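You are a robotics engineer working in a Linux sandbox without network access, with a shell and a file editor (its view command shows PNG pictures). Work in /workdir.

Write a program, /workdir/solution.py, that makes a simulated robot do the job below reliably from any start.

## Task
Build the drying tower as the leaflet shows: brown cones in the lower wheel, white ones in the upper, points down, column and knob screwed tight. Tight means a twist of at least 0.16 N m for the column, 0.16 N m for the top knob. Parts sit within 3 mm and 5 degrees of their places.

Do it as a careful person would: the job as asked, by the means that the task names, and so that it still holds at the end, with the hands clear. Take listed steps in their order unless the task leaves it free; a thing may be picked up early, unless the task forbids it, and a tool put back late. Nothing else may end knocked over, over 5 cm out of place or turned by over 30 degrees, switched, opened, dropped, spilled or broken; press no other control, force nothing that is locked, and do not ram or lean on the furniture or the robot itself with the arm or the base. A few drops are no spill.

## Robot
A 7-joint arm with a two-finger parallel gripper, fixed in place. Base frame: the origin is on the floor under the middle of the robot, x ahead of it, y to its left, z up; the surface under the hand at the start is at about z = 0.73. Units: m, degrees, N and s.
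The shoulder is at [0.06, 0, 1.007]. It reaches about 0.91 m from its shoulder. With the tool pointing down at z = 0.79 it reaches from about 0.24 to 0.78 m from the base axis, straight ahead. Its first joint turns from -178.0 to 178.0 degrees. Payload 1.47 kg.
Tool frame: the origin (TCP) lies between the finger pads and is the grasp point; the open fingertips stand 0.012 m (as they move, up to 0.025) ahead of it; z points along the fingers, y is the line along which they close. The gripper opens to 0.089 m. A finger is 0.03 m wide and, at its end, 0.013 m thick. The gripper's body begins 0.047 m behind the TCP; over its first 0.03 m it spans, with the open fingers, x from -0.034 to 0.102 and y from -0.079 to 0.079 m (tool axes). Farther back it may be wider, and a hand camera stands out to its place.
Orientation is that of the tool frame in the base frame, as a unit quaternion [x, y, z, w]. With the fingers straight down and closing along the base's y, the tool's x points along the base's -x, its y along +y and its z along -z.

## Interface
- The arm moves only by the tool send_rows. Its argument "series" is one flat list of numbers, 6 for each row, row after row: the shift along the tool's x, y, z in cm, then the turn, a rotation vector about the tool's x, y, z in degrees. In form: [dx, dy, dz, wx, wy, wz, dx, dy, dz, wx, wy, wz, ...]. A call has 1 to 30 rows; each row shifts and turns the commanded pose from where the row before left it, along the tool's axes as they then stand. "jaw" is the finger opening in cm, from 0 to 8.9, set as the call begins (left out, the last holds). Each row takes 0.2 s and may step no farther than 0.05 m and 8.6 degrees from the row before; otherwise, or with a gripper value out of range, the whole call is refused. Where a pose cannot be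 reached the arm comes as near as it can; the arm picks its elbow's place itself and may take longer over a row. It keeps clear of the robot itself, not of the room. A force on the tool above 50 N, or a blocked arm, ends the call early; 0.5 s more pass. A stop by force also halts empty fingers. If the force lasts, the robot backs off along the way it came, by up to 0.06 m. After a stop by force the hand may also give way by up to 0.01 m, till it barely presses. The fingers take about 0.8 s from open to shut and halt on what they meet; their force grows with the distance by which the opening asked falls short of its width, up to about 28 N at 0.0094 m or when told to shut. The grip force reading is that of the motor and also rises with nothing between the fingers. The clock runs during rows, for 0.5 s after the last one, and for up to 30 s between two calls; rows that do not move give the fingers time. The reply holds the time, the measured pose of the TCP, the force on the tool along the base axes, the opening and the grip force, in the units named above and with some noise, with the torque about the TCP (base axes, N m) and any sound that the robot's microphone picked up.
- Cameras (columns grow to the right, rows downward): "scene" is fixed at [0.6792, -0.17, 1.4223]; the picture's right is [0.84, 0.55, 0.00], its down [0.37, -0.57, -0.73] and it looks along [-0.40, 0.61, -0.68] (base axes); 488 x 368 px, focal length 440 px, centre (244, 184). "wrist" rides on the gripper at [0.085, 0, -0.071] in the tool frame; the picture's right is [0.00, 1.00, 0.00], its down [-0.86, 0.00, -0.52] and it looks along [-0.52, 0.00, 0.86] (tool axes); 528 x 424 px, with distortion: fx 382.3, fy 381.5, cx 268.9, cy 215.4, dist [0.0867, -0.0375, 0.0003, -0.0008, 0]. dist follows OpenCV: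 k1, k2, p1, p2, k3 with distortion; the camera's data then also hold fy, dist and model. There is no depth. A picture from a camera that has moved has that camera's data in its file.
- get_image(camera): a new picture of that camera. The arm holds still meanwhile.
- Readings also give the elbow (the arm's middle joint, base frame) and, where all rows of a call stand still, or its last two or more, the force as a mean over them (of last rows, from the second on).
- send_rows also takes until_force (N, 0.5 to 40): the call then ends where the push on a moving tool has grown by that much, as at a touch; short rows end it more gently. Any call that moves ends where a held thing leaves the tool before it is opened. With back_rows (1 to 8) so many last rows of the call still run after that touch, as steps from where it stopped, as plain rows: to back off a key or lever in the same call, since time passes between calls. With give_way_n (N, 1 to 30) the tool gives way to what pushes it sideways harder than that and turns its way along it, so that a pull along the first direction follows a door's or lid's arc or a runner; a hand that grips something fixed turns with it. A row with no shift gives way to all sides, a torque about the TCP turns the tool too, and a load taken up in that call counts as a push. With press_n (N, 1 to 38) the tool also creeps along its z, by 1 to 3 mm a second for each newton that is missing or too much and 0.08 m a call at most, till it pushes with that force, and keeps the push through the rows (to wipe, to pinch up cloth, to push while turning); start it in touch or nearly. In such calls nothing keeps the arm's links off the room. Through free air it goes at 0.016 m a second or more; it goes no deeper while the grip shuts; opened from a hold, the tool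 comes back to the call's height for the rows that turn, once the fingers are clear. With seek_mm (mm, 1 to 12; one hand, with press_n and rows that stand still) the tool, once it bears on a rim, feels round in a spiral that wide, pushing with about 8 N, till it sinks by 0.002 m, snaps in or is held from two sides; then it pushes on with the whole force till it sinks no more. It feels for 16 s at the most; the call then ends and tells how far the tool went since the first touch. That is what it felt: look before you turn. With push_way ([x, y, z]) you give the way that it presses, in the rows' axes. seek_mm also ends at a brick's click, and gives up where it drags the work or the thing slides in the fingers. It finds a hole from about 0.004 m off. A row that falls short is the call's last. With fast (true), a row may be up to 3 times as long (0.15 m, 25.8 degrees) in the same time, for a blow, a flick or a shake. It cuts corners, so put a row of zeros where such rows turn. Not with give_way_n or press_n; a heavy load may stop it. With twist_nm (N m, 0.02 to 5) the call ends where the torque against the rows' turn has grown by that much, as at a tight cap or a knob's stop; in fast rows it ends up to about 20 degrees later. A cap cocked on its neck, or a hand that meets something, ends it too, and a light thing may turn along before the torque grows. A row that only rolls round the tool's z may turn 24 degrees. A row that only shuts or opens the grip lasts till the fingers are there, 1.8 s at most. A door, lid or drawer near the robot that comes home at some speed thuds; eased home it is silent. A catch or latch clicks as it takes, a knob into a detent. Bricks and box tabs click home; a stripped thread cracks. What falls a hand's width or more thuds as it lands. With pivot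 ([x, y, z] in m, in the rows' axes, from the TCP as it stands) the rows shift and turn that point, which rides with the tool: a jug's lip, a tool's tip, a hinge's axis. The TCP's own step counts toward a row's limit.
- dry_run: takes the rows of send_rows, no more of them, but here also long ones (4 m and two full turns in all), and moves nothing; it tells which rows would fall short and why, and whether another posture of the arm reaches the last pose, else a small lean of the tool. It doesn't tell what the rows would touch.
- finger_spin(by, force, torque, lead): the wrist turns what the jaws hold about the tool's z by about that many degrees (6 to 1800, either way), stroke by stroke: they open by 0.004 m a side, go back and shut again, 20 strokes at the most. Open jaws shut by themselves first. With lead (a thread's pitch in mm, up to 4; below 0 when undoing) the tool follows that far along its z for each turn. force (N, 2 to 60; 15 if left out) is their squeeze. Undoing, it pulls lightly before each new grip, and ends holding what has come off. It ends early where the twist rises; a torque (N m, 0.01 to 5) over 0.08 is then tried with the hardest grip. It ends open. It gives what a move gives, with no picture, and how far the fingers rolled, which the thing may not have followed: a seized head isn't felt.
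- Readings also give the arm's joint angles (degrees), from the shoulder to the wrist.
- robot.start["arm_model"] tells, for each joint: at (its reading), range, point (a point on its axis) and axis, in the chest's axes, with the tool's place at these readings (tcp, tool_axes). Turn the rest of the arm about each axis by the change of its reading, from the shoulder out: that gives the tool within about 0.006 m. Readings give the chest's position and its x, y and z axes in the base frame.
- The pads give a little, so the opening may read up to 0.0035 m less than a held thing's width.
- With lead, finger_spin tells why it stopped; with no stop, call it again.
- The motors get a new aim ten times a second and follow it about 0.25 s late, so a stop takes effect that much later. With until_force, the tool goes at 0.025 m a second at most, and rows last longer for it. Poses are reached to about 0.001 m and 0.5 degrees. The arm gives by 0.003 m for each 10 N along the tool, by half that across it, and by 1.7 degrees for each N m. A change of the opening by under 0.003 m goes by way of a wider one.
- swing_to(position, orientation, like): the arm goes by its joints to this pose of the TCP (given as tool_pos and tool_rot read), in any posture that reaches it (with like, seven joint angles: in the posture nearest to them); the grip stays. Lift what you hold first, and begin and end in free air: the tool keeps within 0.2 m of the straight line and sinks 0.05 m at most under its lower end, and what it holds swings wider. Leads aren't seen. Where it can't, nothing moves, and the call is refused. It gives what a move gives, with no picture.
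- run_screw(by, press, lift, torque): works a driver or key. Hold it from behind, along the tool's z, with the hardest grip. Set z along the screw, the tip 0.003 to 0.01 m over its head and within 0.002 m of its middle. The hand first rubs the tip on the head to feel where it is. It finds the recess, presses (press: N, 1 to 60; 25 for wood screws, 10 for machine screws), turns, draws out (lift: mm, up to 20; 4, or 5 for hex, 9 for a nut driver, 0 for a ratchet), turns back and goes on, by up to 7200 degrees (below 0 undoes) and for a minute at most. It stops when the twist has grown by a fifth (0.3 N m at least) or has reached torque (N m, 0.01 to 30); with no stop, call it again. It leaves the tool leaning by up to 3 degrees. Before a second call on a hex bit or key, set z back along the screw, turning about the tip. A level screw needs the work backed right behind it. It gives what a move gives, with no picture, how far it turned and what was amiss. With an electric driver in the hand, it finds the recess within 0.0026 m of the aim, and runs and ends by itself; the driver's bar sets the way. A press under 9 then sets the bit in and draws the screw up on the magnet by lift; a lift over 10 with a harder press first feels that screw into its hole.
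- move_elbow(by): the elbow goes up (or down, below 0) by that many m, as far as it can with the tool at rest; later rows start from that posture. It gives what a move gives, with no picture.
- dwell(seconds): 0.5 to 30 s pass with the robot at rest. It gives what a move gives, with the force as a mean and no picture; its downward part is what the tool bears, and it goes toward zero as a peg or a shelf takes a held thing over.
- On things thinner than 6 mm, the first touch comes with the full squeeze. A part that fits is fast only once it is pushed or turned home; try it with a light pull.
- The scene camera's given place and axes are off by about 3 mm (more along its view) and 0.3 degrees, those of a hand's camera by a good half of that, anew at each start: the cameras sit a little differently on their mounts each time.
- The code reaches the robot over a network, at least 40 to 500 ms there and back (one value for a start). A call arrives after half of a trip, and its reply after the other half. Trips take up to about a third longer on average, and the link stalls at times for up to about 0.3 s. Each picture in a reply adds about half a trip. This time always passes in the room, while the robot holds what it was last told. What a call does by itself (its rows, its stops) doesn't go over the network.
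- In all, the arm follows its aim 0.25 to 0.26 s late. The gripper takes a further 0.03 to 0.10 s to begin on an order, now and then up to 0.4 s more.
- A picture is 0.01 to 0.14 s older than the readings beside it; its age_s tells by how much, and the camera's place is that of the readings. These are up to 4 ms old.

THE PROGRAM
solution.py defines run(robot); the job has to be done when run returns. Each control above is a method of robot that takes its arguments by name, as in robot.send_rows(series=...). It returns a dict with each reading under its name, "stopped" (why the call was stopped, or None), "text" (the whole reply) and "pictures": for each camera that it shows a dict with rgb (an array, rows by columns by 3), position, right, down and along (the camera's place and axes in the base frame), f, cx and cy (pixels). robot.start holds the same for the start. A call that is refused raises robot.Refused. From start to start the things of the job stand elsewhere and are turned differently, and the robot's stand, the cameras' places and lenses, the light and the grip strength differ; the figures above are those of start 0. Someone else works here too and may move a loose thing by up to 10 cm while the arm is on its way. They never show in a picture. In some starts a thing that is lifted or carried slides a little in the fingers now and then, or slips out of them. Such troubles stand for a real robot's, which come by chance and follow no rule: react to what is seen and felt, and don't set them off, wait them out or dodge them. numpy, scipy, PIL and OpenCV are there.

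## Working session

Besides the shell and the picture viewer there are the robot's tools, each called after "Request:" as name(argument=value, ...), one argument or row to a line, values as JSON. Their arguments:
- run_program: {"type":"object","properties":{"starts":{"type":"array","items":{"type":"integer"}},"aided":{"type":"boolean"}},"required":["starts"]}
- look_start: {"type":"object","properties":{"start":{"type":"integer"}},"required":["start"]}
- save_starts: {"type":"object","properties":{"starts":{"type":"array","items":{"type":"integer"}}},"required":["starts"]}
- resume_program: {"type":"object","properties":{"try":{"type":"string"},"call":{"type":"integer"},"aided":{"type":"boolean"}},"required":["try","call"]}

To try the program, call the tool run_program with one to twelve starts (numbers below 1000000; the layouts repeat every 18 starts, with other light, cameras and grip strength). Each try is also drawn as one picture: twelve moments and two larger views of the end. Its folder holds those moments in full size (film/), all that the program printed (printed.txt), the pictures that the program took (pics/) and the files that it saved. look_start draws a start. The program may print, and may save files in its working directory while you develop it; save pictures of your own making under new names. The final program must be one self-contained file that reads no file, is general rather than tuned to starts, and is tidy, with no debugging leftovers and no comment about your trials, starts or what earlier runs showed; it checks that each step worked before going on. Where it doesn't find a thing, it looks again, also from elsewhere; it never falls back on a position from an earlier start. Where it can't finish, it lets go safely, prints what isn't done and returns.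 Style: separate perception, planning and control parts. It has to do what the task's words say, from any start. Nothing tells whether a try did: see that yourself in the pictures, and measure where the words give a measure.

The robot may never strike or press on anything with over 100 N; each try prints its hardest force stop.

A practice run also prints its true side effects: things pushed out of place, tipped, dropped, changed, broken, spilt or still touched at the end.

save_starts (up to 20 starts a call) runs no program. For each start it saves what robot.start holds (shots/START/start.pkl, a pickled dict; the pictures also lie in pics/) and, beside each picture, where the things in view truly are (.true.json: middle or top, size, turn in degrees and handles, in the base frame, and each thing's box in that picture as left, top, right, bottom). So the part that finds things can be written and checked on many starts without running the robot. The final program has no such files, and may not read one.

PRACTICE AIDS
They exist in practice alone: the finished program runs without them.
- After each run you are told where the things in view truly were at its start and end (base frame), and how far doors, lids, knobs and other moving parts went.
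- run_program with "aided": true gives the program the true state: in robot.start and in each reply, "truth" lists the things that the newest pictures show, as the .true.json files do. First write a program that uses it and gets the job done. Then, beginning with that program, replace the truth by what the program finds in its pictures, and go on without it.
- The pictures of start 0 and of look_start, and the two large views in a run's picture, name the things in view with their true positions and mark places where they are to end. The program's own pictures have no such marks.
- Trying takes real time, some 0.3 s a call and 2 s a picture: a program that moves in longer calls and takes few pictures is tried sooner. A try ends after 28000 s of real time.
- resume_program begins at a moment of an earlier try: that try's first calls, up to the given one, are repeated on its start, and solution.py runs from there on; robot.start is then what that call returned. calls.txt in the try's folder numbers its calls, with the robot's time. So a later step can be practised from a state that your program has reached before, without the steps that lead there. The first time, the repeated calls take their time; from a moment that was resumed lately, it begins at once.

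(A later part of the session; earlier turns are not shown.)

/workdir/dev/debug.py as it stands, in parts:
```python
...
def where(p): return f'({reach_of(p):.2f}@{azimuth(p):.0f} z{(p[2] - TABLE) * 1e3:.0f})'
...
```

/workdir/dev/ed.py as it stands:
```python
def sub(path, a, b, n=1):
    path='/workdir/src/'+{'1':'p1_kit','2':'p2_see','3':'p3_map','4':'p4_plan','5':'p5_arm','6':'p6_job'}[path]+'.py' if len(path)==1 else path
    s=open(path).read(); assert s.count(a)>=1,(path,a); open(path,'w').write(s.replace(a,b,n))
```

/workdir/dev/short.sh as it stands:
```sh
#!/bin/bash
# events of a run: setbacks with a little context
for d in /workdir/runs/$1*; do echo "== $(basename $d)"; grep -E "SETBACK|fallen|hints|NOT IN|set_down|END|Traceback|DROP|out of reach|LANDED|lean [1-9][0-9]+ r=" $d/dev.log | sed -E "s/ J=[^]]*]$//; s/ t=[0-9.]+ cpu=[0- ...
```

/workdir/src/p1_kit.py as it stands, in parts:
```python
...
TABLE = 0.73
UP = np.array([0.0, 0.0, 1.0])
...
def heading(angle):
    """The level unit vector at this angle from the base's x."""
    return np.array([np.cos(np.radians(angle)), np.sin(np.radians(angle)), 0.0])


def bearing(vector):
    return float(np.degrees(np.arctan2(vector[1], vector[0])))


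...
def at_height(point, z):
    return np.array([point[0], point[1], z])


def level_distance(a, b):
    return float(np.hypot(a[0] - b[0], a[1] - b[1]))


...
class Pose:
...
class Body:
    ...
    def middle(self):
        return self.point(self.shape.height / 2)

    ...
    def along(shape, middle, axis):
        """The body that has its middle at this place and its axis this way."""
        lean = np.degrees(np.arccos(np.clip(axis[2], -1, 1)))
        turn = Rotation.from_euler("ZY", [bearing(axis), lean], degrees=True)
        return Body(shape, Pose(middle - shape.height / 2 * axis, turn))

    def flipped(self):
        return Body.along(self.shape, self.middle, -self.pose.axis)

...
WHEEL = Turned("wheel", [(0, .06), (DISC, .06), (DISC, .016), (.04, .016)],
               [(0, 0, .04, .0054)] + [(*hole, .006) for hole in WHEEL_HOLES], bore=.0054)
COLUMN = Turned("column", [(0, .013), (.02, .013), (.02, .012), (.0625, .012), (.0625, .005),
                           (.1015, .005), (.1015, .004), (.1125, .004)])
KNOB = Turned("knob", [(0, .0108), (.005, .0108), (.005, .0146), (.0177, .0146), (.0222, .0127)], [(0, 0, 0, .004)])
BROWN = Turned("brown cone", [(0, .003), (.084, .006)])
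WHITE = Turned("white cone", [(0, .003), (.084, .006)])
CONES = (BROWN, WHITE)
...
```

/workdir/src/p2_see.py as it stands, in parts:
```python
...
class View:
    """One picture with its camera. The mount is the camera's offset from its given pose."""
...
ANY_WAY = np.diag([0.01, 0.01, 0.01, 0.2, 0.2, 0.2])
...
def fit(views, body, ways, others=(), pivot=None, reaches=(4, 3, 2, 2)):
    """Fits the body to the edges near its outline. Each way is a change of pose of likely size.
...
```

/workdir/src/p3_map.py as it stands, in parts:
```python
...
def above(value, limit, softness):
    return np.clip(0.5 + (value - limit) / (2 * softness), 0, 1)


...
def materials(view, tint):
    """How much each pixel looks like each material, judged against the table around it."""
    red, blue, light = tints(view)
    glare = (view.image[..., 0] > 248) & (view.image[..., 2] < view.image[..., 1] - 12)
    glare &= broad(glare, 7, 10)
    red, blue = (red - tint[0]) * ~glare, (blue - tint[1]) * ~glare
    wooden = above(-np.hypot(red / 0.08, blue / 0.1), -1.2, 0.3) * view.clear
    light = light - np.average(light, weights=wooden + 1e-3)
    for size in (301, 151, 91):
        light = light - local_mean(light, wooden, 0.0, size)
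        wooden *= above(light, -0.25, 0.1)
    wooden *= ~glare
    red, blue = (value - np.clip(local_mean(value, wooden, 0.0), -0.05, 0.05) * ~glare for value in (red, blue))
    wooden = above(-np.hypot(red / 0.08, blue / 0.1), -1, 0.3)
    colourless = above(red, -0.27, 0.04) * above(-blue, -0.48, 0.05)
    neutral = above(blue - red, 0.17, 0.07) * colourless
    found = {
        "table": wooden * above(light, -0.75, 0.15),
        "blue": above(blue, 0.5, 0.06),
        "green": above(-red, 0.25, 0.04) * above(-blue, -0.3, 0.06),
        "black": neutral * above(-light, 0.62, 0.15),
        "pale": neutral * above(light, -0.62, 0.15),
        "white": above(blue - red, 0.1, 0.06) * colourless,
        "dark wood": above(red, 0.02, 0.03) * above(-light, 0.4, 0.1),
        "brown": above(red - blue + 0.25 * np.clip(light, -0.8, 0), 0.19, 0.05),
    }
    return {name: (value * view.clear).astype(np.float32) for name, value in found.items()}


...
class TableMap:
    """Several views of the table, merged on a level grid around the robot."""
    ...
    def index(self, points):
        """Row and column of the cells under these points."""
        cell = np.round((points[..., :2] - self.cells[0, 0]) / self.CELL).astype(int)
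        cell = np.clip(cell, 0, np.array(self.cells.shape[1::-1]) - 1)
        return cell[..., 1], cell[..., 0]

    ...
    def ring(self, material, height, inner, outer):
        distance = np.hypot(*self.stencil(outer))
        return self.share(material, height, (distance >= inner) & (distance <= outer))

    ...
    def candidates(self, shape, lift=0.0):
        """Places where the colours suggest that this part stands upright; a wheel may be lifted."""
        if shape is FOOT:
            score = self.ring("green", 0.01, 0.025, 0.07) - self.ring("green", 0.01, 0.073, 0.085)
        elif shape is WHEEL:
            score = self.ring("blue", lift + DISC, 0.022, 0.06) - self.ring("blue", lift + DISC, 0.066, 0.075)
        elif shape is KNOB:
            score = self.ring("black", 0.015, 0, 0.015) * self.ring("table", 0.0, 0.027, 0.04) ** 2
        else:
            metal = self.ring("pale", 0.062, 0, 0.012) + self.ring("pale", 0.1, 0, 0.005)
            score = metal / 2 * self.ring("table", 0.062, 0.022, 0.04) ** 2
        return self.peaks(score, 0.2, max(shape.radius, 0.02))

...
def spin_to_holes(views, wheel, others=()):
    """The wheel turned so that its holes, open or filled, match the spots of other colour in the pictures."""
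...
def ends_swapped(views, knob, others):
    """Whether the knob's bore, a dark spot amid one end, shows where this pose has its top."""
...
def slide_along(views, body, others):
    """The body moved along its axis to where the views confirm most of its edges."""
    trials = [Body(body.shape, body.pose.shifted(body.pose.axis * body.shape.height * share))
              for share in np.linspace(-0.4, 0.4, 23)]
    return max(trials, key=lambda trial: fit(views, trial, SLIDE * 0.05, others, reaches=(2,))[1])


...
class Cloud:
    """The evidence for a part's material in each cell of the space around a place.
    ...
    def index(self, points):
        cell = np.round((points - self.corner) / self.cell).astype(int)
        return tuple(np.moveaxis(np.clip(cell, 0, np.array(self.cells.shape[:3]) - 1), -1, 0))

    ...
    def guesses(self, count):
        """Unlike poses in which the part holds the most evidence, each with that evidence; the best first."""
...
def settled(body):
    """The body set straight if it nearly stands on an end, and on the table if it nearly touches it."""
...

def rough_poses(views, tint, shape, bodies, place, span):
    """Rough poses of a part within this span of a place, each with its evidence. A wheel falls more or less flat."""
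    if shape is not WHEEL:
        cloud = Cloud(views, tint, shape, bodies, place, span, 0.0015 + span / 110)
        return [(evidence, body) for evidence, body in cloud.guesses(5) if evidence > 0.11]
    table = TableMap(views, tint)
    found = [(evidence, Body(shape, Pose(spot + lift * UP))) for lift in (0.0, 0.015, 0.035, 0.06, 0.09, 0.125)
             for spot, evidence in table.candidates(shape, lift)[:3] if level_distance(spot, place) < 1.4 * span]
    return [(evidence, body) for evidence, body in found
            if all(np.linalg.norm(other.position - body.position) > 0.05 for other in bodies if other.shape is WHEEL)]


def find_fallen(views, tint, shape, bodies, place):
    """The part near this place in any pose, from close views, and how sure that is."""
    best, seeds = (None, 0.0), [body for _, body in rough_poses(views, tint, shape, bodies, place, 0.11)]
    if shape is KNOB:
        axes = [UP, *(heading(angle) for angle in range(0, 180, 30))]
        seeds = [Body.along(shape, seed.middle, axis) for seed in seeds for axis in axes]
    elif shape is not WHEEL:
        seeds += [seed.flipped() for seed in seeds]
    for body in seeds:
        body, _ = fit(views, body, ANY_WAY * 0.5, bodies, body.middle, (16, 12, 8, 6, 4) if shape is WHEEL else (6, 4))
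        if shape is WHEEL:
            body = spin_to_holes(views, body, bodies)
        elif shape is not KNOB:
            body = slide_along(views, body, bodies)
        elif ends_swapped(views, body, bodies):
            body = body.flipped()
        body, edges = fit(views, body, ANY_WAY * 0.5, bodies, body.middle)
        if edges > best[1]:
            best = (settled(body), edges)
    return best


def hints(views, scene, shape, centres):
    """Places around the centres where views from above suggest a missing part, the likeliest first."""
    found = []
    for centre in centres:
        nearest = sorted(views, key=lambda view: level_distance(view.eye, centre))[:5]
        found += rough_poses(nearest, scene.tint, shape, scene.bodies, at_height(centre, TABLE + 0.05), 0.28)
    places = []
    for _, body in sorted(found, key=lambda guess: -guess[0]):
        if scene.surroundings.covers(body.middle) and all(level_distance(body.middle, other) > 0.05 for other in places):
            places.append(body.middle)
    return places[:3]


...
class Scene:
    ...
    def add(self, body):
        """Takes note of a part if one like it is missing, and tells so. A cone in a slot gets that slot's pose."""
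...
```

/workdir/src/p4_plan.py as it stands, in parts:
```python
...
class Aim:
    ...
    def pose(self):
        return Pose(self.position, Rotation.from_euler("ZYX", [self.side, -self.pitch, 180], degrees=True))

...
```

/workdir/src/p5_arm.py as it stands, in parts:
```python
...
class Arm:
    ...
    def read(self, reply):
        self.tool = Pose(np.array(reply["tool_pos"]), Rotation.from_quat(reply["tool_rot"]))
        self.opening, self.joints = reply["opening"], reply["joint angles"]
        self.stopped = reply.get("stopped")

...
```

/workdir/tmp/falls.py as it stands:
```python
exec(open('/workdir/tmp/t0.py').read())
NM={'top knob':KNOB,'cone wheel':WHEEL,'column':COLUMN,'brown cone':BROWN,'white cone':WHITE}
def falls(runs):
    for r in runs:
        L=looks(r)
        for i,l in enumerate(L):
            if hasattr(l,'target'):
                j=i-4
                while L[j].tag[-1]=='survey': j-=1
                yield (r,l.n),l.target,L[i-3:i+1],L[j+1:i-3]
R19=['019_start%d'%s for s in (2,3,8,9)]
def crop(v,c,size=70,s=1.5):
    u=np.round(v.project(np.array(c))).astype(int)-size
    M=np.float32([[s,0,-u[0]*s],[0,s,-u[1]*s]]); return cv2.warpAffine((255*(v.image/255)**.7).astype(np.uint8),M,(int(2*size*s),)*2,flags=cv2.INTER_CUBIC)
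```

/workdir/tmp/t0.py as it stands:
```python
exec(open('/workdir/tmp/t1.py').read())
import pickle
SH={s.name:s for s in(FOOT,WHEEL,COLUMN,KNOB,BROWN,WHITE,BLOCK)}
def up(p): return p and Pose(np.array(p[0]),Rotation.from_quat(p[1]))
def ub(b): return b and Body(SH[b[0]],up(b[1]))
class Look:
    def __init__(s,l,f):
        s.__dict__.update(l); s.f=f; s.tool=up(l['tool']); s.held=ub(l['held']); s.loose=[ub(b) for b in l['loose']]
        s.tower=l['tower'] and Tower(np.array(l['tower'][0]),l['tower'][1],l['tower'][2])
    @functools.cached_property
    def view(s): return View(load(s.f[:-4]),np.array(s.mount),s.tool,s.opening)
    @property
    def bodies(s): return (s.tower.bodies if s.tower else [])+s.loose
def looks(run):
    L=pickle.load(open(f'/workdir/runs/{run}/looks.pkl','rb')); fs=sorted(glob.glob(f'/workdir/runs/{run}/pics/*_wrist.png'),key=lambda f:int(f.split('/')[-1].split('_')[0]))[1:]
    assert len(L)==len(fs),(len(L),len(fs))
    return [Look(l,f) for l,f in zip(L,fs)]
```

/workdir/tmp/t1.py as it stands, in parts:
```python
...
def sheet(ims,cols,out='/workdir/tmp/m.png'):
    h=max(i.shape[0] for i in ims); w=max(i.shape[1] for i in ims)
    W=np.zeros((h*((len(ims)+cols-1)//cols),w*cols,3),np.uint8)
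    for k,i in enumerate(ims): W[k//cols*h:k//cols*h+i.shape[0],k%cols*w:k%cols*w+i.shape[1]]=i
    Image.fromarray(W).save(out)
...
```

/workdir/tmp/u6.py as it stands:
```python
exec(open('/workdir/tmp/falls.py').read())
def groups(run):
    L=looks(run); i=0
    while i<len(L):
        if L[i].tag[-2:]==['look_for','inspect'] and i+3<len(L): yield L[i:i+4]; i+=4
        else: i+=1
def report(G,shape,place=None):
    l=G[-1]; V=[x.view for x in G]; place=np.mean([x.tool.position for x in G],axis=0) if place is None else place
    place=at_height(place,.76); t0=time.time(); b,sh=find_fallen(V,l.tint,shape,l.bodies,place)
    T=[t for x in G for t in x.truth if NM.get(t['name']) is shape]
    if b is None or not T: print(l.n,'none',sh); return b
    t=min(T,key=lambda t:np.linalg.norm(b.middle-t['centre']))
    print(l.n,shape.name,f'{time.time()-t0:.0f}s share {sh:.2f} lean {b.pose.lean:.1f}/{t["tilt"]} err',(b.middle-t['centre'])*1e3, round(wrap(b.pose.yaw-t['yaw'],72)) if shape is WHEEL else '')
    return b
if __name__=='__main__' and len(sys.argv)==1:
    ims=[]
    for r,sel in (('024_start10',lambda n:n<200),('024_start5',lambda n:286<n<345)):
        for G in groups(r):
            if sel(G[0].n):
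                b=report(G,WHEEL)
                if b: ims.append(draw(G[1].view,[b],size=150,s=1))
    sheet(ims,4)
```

```bash
cd /workdir; dev/short.sh 025 | grep -v "deliberate\|hints"
```

```text
== 025_start10
  DROP wheel(0.63@34 z90) lean 0 at row 5/9 tower 0.085
  fallen wheel(0.64@34 z29) lean 9 share 0.86 err [-0.3  0.4  0. ] lean 8.9/9 yaw -0.7
  DROP column(0.59@56 z87) lean 0 at row 2/14 tower 0.280
  fallen column(0.59@51 z13) lean 90 share 0.62 err [-2.2  1.6 -0.1] lean 90.2/91
#126 take column(0.59@51 z13) lean 90 r=0.588 roll=-87 pitch=-20
#135 set_down 6 seats lean 0
  DROP column(0.61@59 z69) lean 35 at row 11/18 tower 0.316
  fallen column(0.65@57 z12) lean 91 share 0.67 err [-1.7  0.5 -0.7] lean 91.1/91
#163 take column(0.65@57 z12) lean 91 r=0.651 roll=-30 pitch=0
#170 set_down 18 seats lean 90
  DROP column(0.64@48 z27) lean 90 at row 15/16 tower 0.216
  fallen column(0.66@50 z18) lean 84 share 0.35 err [-2.4 32.8  5.4] lean 84.4/91
  fallen column(0.64@48 z13) lean 90 share 0.63 err [-0.4  3.  -0.3] lean 90.4/91
  fallen column(0.63@48 z21) lean 82 share 0.30 err [-3.7  3.7  8. ] lean 81.7/91
  fallen  share 0.00 
  fallen column(0.91@-33 z37) lean 127 share 0.37 err [ 336.  -962.4   24.2] lean 127.2/91
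#284 !!! SETBACK the column was not found
  fallen column(0.66@50 z16) lean 87 share 0.41 err [-2.3 32.3  2.9] lean 87.1/91
  fallen column(0.63@48 z12) lean 91 share 0.63 err [-0.4  1.6 -0.6] lean 90.9/91
  fallen column(0.66@50 z16) lean 87 share 0.39 err [-2.1 32.3  2.6] lean 87.3/91
  fallen column(0.87@-7 z18) lean 85 share 0.39 err [ 441.8 -583.2    5.2] lean 84.7/91
#389 !!! SETBACK the column was not found
  fallen column(0.64@48 z13) lean 90 share 0.59 err [-0.5  3.  -0.1] lean 90.2/91
#413 take column(0.64@48 z13) lean 90 r=0.632 roll=-135 pitch=-20
#420 set_down 6 seats lean 0
  DROP column(0.65@52 z56) lean 57 at row 9/24 tower 0.268
END #424 t=1125.3 done=1 cpu=455
== 025_start11
  DROP wheel(0.68@66 z98) lean 0 at row 10/19 tower 0.231
  fallen wheel(0.67@66 z20) lean 0 share 0.81 err [0.3 0.3 0. ] lean 0.0/0 yaw -0.1
  fallen knob(0.67@66 z40) lean 86 share 0.23 err [-178.3  -30.1   28.6] lean 85.7/180
  fallen knob(0.57@77 z44) lean 9 share 0.23 err [-321.5  -88.    33.2] lean 8.5/180
  DROP column(0.64@67 z86) lean 0 at row 3/12 tower 0.200
  fallen  share 0.00 
  fallen knob(0.57@77 z44) lean 13 share 0.22 err [-322.1  -88.4   33.1] lean 13.1/180
  fallen knob(0.57@77 z47) lean 9 share 0.28 err [-320.2  -88.5   35.8] lean 8.8/180
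  fallen knob(0.78@55 z11) lean 180 share 0.72 err [-0.1 -0.1  0.1] lean 180.0/180
#231 !!! SETBACK the column was not found
  fallen  share 0.00 
#278 !!! SETBACK the column was not found
  fallen  share 0.00 
  fallen column(0.83@62 z15) lean 88 share 0.40 err [138.1 146.6 -40.9] lean 87.8/0
#330 !!! SETBACK the column was not found
  fallen  share 0.00 
#378 !!! SETBACK the column was not found
END #378 t=1048.0 done=1 cpu=571
== 025_start12
  DROP column(0.56@73 z116) lean 0 at row 13/17 tower 0.076
  fallen column(0.78@41 z19) lean 84 share 0.26 err [446.7 -36.9 -37.2] lean 84.0/0
  fallen  share 0.00 
  fallen column(0.68@57 z15) lean 88 share 0.25 err [226.9  27.6 -40.7] lean 87.7/0
#124 !!! SETBACK the column was not found
  fallen  share 0.00 
  fallen column(0.79@45 z72) lean 46 share 0.24 err [409.7  14.3  16. ] lean 45.8/0
  fallen  share 0.00 
  fallen column(0.81@37 z12) lean 91 share 0.25 err [497.1 -53.8 -43.8] lean 91.4/0
  fallen column(0.97@20 z17) lean 86 share 0.59 err [ 764.7 -205.3  -38.9] lean 85.8/0
  fallen column(0.90@18 z26) lean 113 share 0.35 err [ 713.2 -269.5  -30.4] lean 113.0/0
#243 !!! SETBACK the column was not found
  fallen column(0.70@41 z23) lean 80 share 0.20 err [383.3 -87.9 -33.3] lean 79.9/0
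  fallen  share 0.00 
  fallen column(0.70@45 z26) lean 77 share 0.30 err [348.5 -49.1 -30.5] lean 76.8/0
  fallen column(0.73@51 z74) lean 147 share 0.22 err [310.6  21.5  18.1] lean 147.3/0
#334 !!! SETBACK the column was not found
  fallen column(0.68@57 z18) lean 93 share 0.32 err [225.4  26.4 -37.9] lean 92.9/0
  fallen  share 0.00 
  fallen column(0.70@45 z57) lean 21 share 0.23 err [350.2 -50.8   1.2] lean 20.5/0
#415 !!! SETBACK the column was not found
END #415 t=1186.1 done=1 cpu=584
== 025_start7
  NOT IN PLACE
  DROP brown cone(0.39@72 z101) lean 0 at row 20/23 tower 0.062
  fallen brown cone(0.43@78 z9) lean 94 share 0.55 err [-0.1  1.5  3.8] lean 93.8/88
  fallen brown cone(0.43@78 z9) lean 94 share 0.52 err [-0.1  1.5  4.1] lean 94.2/88
#203 take brown cone(0.43@78 z9) lean 94 r=0.418 roll=50 pitch=0
#211 set_down 18 seats lean 90
  fallen  share 0.00 
#244 !!! SETBACK the brown cone has rolled away
  fallen  share 0.00 
  fallen  share 0.00 
#290 !!! SETBACK the brown cone was not found
  fallen  share 0.00 
  fallen  share 0.00 
#335 !!! SETBACK the brown cone was not found
  fallen  share 0.00 
#365 !!! SETBACK the brown cone was not found
  fallen  share 0.00 
  fallen  share 0.00 
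#411 !!! SETBACK the brown cone was not found
END #411 t=1250.2 done=6 cpu=684
```

```bash
cd /workdir; awk '/^#(203) /{p=1} /^#29[0-9] /{p=0} p' runs/025_start7/dev.log | cut -c1-200; cat > tmp/u2.py <<'EOF'
exec(open('/workdir/tmp/t0.py').read())
L=looks('025_start7')
S=[l for l in L if 198<l.n<256]
for l in S:
    print(l.n,l.tag[-1],np.round(l.tool.position*1e3),[(t['centre'],t['tilt']) for t in l.truth if t['name']=='brown cone' and t['tilt']>5])
sheet([cv2.resize(l.view.image.astype(np.uint8),None,fx=.6,fy=.6) for l in S[:12]],4)
EOF
python tmp/u2.py
```

```text
#203 t=536.1 cpu=125 take brown cone(0.43@78 z9) lean 94 r=0.418 roll=50 pitch=0 J=[71, -16, 0, 136, 0, 60, 128]
  locate brown cone share 0.55 moved [-0.5  0.5  0. ] 0.0 err [-0.6  2.   4.1] lean 94.2/88
  locate brown cone share 0.47 moved [-0.5  0.8  0. ] 0.0 err [-1.1  2.8  4.1] lean 94.2/88
#211 t=568.0 cpu=128 set_down 18 seats lean 90 J=[90, 10, -13, 139, 4, 32, -53]
  held brown cone share 0.23 at [59.3  0.  16.8] moved [0.3 0.  0.4] turn [ 0.   0.1 -0. ] o=0.0088 err [1.9 1.1 2.5] lean 90.2/90
  lowered high=1.1 r=0.384 roll=-0 pitch=-4 off [0.2 0.1 0. ]
#219 t=581.5 cpu=129 look_for brown cone (0.40@36 z6) J=[75, 5, -40, 142, 6, 38, -4]
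  fallen  share 0.00 
#244 !!! SETBACK the brown cone has rolled away
#244 t=614.3 cpu=136 recover  J=[68, -13, -28, 143, -8, 49, -125]
#244 t=614.3 cpu=136 survey    J=[68, -13, -28, 143, -8, 49, -125]
  surveyed True 3 carry(0.55@48 z0) wheel(0.58@88 z0) knob(0.43@83 z0) foot(0.34@65 z0) missing ['brown cone']
  hints cpu=164 (0.44@36 z44)
#252 t=632.0 cpu=164 look_for brown cone (0.44@36 z44) J=[43, -13, -2, 105, -1, 58, 0]
  fallen  share 0.00 
#261 t=682.8 cpu=173 survey    J=[42, -1, -7, 132, 0, 49, 134]
  surveyed True 5 carry(0.55@48 z-0) wheel(0.58@88 z0) knob(0.43@83 z0) foot(0.34@65 z0) missing ['brown cone']
  hints cpu=228 (0.50@31 z15)
#267 t=697.8 cpu=228 look_for brown cone (0.50@31 z15) J=[80, -44, 1, 127, 1, 66, -1]
  fallen  share 0.00 
#282 t=755.0 cpu=235 survey    J=[-6, 9, 40, 122, -8, 52, -127]
  surveyed True 8 carry(0.55@48 z-0) wheel(0.58@88 z0) knob(0.43@83 z0) foot(0.34@65 z0) missing ['brown cone']
  hints cpu=311 
199 inspect [117. 478. 952.] [([0.153, 0.418, 0.735], 88)]
201 inspect [210. 456. 953.] [([0.153, 0.418, 0.735], 88)]
203 inspect [189. 362. 953.] [([0.153, 0.418, 0.735], 88)]
206 confirm [164. 405. 848.] [([0.153, 0.418, 0.735], 88)]
209 confirm [163. 407. 759.] [([0.153, 0.418, 0.735], 88)]
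215 check_hold [373. 224. 772.] [([0.384, 0.232, 0.748], 90)]
226 inspect [380. 201. 890.] [([0.384, 0.231, 0.734], 88)]
232 inspect [418. 227. 890.] [([0.384, 0.231, 0.734], 88)]
238 inspect [391. 264. 890.] [([0.384, 0.231, 0.734], 88)]
244 inspect [354. 238. 890.] [([0.384, 0.231, 0.734], 88)]
248 survey [ 254.  483. 1200.] [([0.384, 0.231, 0.734], 88)]
250 survey [   7.  517. 1200.] [([0.384, 0.231, 0.734], 88)]
252 survey [ 457.  335. 1200.] [([0.384, 0.231, 0.734], 88)]
255 inspect [407. 260. 890.] [([0.384, 0.231, 0.734], 88)]
```

View /workdir/tmp/m.png

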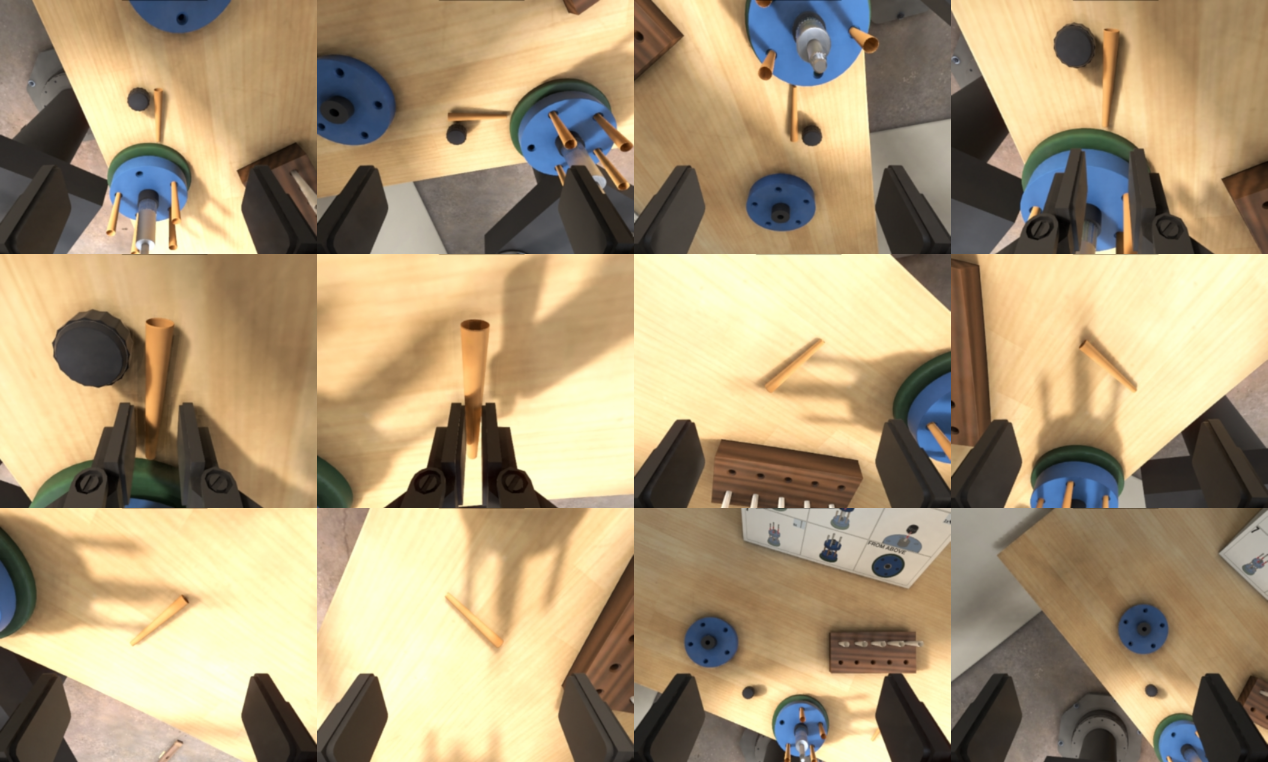

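```bash
cd /workdir; cat > tmp/u8.py <<'EOF'
exec(open('/workdir/tmp/u6.py').read().split("if __name__")[0])
def cases(runs,shape):
    for r in runs:
        for G in groups(r):
            place=np.mean([x.tool.position for x in G],axis=0); known=[b.middle for b in G[0].bodies if b.shape is shape]
            T=[t for x in G for t in x.truth if NM.get(t['name']) is shape and level_distance(t['centre'],place)<.1 and all(np.linalg.norm(k-t['centre'])>.01 for k in known)]
            if T: yield r,G,T[0]
if __name__=='__main__' and len(sys.argv)==1:
    ims=[]; seen=set()
    for r,G,t in cases(['021_start5','025_start10','025_start11','025_start12'],COLUMN):
        key=(r,tuple(np.round(t['centre'],2)))
        if key in seen: continue
        seen.add(key); print(r,G[0].n,t['centre'],t['tilt'])
        for l in G:
            v=l.view; ims.append(crop(v,t['centre'],100,.8))
        for l in G:
            v=l.view; M=materials(v,l.tint); w=View.__new__(View); w.__dict__.update(v.__dict__); w.image=np.dstack([M['pale'],M['table'],M['black']])*255; ims.append(crop(w,t['centre'],100,.8))
    sheet(ims,8)
EOF
python tmp/u8.py
```

```text
021_start5 102 [0.246, 0.593, 0.848] 0
025_start10 116 [0.433, 0.455, 0.743] 91
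025_start10 153 [0.414, 0.548, 0.743] 91
025_start10 188 [0.485, 0.47, 0.743] 91
025_start11 158 [0.308, 0.585, 0.786] 0
025_start12 83 [0.205, 0.545, 0.786] 0
```

View /workdir/tmp/m.png

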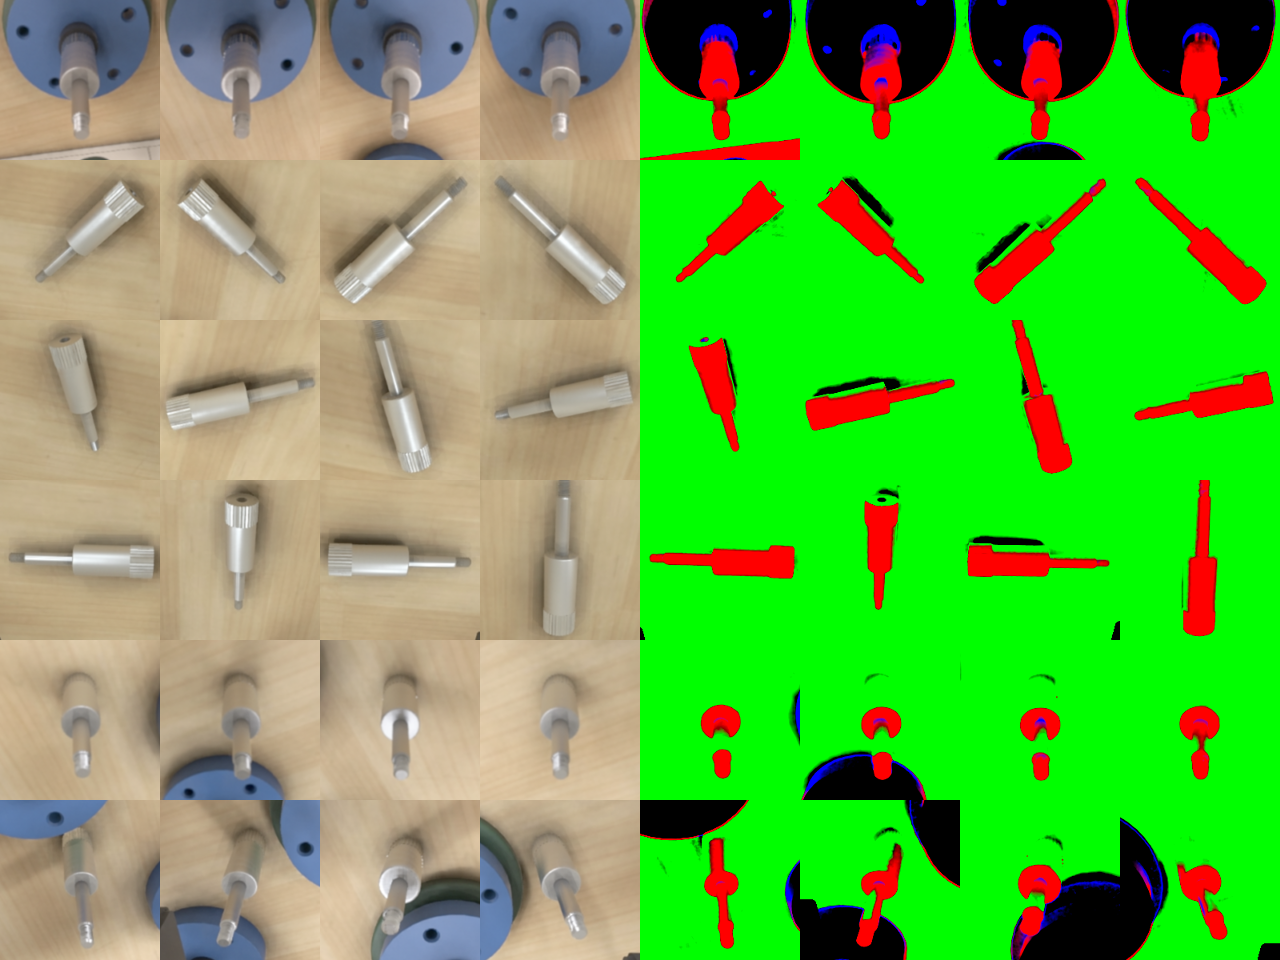

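```bash
cd /workdir; python - <<'EOF'
exec(open('/workdir/dev/ed.py').read())
sub('3','''    red, blue = (red - tint[0]) * ~glare, (blue - tint[1]) * ~glare
''','''    warmth = red - tint[0] - blue + tint[1]
    red, blue = (red - tint[0]) * ~glare, (blue - tint[1]) * ~glare
''')
sub('3','''"brown": above(red - blue + 0.25''','''"brown": above(np.where(glare, warmth, red - blue) + 0.25''')
sub('3','''        """Places where the colours suggest that this part stands upright; a wheel may be lifted."""''','''        """Places where the colours suggest that this part stands upright, this high over the table."""''')
sub('3','''            metal = self.ring("pale", 0.062, 0, 0.012) + self.ring("pale", 0.1, 0, 0.005)
            score = metal / 2 * self.ring("table", 0.062, 0.022, 0.04) ** 2
''','''            metal = self.ring("pale", lift + 0.062, 0, 0.012) + self.ring("pale", lift + 0.107, 0, 0.005)
            around = sum(self.ring(material, lift + 0.062, 0.022, 0.04) for material in ("table", "blue", "green"))
            score = metal / 2 * np.minimum(around, 1) ** 2
''')
s=open('src/p3_map.py').read()
a=s.index('def rough_poses'); b=s.index('def hints')
s=s[:a]+'''def rough_poses(views, tint, shape, bodies, place, span):
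    """Rough poses of a part within this span of a place, each with its evidence.

    A wheel falls more or less flat, and a standing column mirrors the table: these are sought on the map.
    """
    found, table = [], TableMap(views, tint)
    if shape is not WHEEL:
        found = Cloud(views, tint, shape, bodies, place, span, 0.0015 + span / 110).guesses(5)
    for lift in {WHEEL: (0.0, 0.015, 0.035, 0.06, 0.09, 0.125), COLUMN: (0.0, 0.03, 0.045, 0.065)}.get(shape, ()):
        found += [(evidence, Body(shape, Pose(spot + lift * UP))) for spot, evidence in table.candidates(shape, lift)[:3]
                  if level_distance(spot, place) < 1.4 * span]
    return [(evidence, body) for evidence, body in found if evidence > 0.11
            and all(np.linalg.norm(other.middle - body.middle) > 0.8 * shape.radius for other in bodies if other.shape is shape)]


def variants(body):
    """The poses that are easily taken for this rough one."""
    shape, axis = body.shape, body.pose.axis
    if shape is KNOB:
        return [Body.along(shape, body.middle, way) for way in (UP, *map(heading, range(0, 180, 30)))]
    if shape is WHEEL or body.pose.lean == 0:
        return [body]
    found = [body]
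    if abs(axis[2]) < 0.4 and body.middle[2] < TABLE + 0.03:
        found.append(Body.along(shape, at_height(body.middle, TABLE + 0.85 * shape.radius), heading(bearing(axis))))
    return found + [other.flipped() for other in found]


def refine(views, body, others):
    """Fits a part to the views from a rough pose. Returns it and the share of its edges confirmed."""
    shape = body.shape
    body, _ = fit(views, body, ANY_WAY * 0.5, others, body.middle, {WHEEL: (16, 12, 8, 6, 4), COLUMN: (9, 6, 4)}.get(shape, (6, 4)))
    if shape is WHEEL:
        body = spin_to_holes(views, body, others)
    elif shape is not KNOB:
        body = slide_along(views, body, others)
    elif ends_swapped(views, body, others):
        body = body.flipped()
    return fit(views, body, ANY_WAY * 0.5, others, body.middle)


def find_fallen(views, tint, shape, bodies, place, expected=None):
    """The part near this place in any pose, from close views, and how sure that is."""
    seeds = [body for _, body in rough_poses(views, tint, shape, bodies, place, 0.11)] + ([expected] if expected else [])
    fits = [refine(views, body, bodies) for seed in seeds for body in variants(seed)]
    if not fits:
        return None, 0.0
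    best = max(fits, key=lambda result: result[1])
    if shape in CONES:
        best = max(best, refine(views, best[0].flipped(), bodies), key=lambda result: result[1])
    return settled(best[0]), best[1]


'''+s[b:]
open('src/p3_map.py','w').write(s)
EOF
cat > tmp/u9.py <<'EOF'
exec(open('/workdir/tmp/u8.py').read().split("if __name__")[0])
def allcases():
    for key,t,close,sv in falls(R19): yield key[0],close,t
    runs=sorted(os.path.basename(os.path.dirname(p)) for p in glob.glob('/workdir/runs/02[1-9]*/looks.pkl')+glob.glob('/workdir/runs/0[3-9]*/looks.pkl'))
    for shape in (COLUMN,KNOB,BROWN,WHITE):
        seen={}
        for r,G,t in cases(runs,shape):
            key=(r,tuple(np.round(t['centre'],2))); seen[key]=seen.get(key,0)+1
            if seen[key]<=2: yield r,G,t
import os
if __name__=='__main__':
  for i,(r,G,t) in enumerate(allcases()):
    if i%2!=int(sys.argv[1]): continue
    shape=NM[t['name']]; l=G[-1]; V=[x.view for x in G]; place=at_height(np.mean([x.tool.position for x in G],axis=0),.76)
    t0=time.time(); b,sh=find_fallen(V,l.tint,shape,l.bodies,place)
    if b is None: print(r,l.n,shape.name,'NONE'); continue
    e=(b.middle-t['centre'])*1e3; bad=np.linalg.norm(e)>3 or abs(b.pose.lean-t['tilt'])>3
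    print(r[:3]+r[9:],l.n,shape.name[:5],f'{time.time()-t0:.0f}s {sh:.2f} lean {b.pose.lean:.0f}/{t["tilt"]} err {np.linalg.norm(e):.1f}',f'BAD off {level_distance(place,t["centre"]):.2f}' if bad else '',flush=True)
EOF
export OMP_NUM_THREADS=1 OPENBLAS_NUM_THREADS=1; (python tmp/u9.py 0 > tmp/o0.txt 2>&1 & python tmp/u9.py 1 > tmp/o1.txt 2>&1; wait); paste tmp/o0.txt tmp/o1.txt
```

```text
Traceback (most recent call last):	Traceback (most recent call last):
  File "/workdir/tmp/u9.py", line 1, in <module>	  File "/workdir/tmp/u9.py", line 1, in <module>
    exec(open('/workdir/tmp/u8.py').read().split("if __name__")[0])	    exec(open('/workdir/tmp/u8.py').read().split("if __name__")[0])
  File "<string>", line 1	  File "<string>", line 1
    exec(open('/workdir/tmp/u6.py').read().split("	    exec(open('/workdir/tmp/u6.py').read().split("
SyntaxError: unterminated string literal (detected at line 1)	SyntaxError: unterminated string literal (detected at line 1)
```

```bash
cd /workdir; ls; wc -l src/*.py; cat build.sh; cat tmp/u9.py; echo ------; cat tmp/u8.py; echo ------; cat tmp/u6.py
```

```text
build.sh
dev
pics
runs
shots
solution.py
src
start0
tmp
   346 src/p1_kit.py
   186 src/p2_see.py
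   595 src/p3_map.py
   460 src/p4_plan.py
   122 src/p5_arm.py
   372 src/p6_job.py
  2081 total
#!/bin/bash
cd /workdir; cat src/p[1-9]*.py "$@" > solution.py; python -c "import ast;ast.parse(open('/workdir/solution.py').read())"
exec(open('/workdir/tmp/u8.py').read().split("if __name__")[0])
def allcases():
    for key,t,close,sv in falls(R19): yield key[0],close,t
    runs=sorted(os.path.basename(os.path.dirname(p)) for p in glob.glob('/workdir/runs/02[1-9]*/looks.pkl')+glob.glob('/workdir/runs/0[3-9]*/looks.pkl'))
    for shape in (COLUMN,KNOB,BROWN,WHITE):
        seen={}
        for r,G,t in cases(runs,shape):
            key=(r,tuple(np.round(t['centre'],2))); seen[key]=seen.get(key,0)+1
            if seen[key]<=2: yield r,G,t
import os
if __name__=='__main__':
  for i,(r,G,t) in enumerate(allcases()):
    if i%2!=int(sys.argv[1]): continue
    shape=NM[t['name']]; l=G[-1]; V=[x.view for x in G]; place=at_height(np.mean([x.tool.position for x in G],axis=0),.76)
    t0=time.time(); b,sh=find_fallen(V,l.tint,shape,l.bodies,place)
    if b is None: print(r,l.n,shape.name,'NONE'); continue
    e=(b.middle-t['centre'])*1e3; bad=np.linalg.norm(e)>3 or abs(b.pose.lean-t['tilt'])>3
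    print(r[:3]+r[9:],l.n,shape.name[:5],f'{time.time()-t0:.0f}s {sh:.2f} lean {b.pose.lean:.0f}/{t["tilt"]} err {np.linalg.norm(e):.1f}',f'BAD off {level_distance(place,t["centre"]):.2f}' if bad else '',flush=True)
------
exec(open('/workdir/tmp/u6.py').read().split("if __name__")[0])
def cases(runs,shape):
    for r in runs:
        for G in groups(r):
            place=np.mean([x.tool.position for x in G],axis=0); known=[b.middle for b in G[0].bodies if b.shape is shape]
            T=[t for x in G for t in x.truth if NM.get(t['name']) is shape and level_distance(t['centre'],place)<.1 and all(np.linalg.norm(k-t['centre'])>.01 for k in known)]
            if T: yield r,G,T[0]
if __name__=='__main__' and len(sys.argv)==1:
    ims=[]; seen=set()
    for r,G,t in cases(['021_start5','025_start10','025_start11','025_start12'],COLUMN):
        key=(r,tuple(np.round(t['centre'],2)))
        if key in seen: continue
        seen.add(key); print(r,G[0].n,t['centre'],t['tilt'])
        for l in G:
            v=l.view; ims.append(crop(v,t['centre'],100,.8))
        for l in G:
            v=l.view; M=materials(v,l.tint); w=View.__new__(View); w.__dict__.update(v.__dict__); w.image=np.dstack([M['pale'],M['table'],M['black']])*255; ims.append(crop(w,t['centre'],100,.8))
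    sheet(ims,8)
------
exec(open('/workdir/tmp/falls.py').read())
def groups(run):
    L=looks(run); i=0
    while i<len(L):
        if L[i].tag[-2:]==['look_for','inspect'] and i+3<len(L): yield L[i:i+4]; i+=4
        else: i+=1
def report(G,shape,place=None):
    l=G[-1]; V=[x.view for x in G]; place=np.mean([x.tool.position for x in G],axis=0) if place is None else place
    place=at_height(place,.76); t0=time.time(); b,sh=find_fallen(V,l.tint,shape,l.bodies,place)
    T=[t for x in G for t in x.truth if NM.get(t['name']) is shape]
    if b is None or not T: print(l.n,'none',sh); return b
    t=min(T,key=lambda t:np.linalg.norm(b.middle-t['centre']))
    print(l.n,shape.name,f'{time.time()-t0:.0f}s share {sh:.2f} lean {b.pose.lean:.1f}/{t["tilt"]} err',(b.middle-t['centre'])*1e3, round(wrap(b.pose.yaw-t['yaw'],72)) if shape is WHEEL else '')
    return b
if __name__=='__main__' and len(sys.argv)==1:
    ims=[]
    for r,sel in (('024_start10',lambda n:n<200),('024_start5',lambda n:286<n<345)):
        for G in groups(r):
            if sel(G[0].n):
                b=report(G,WHEEL)
                if b: ims.append(draw(G[1].view,[b],size=150,s=1))
    sheet(ims,4)
```

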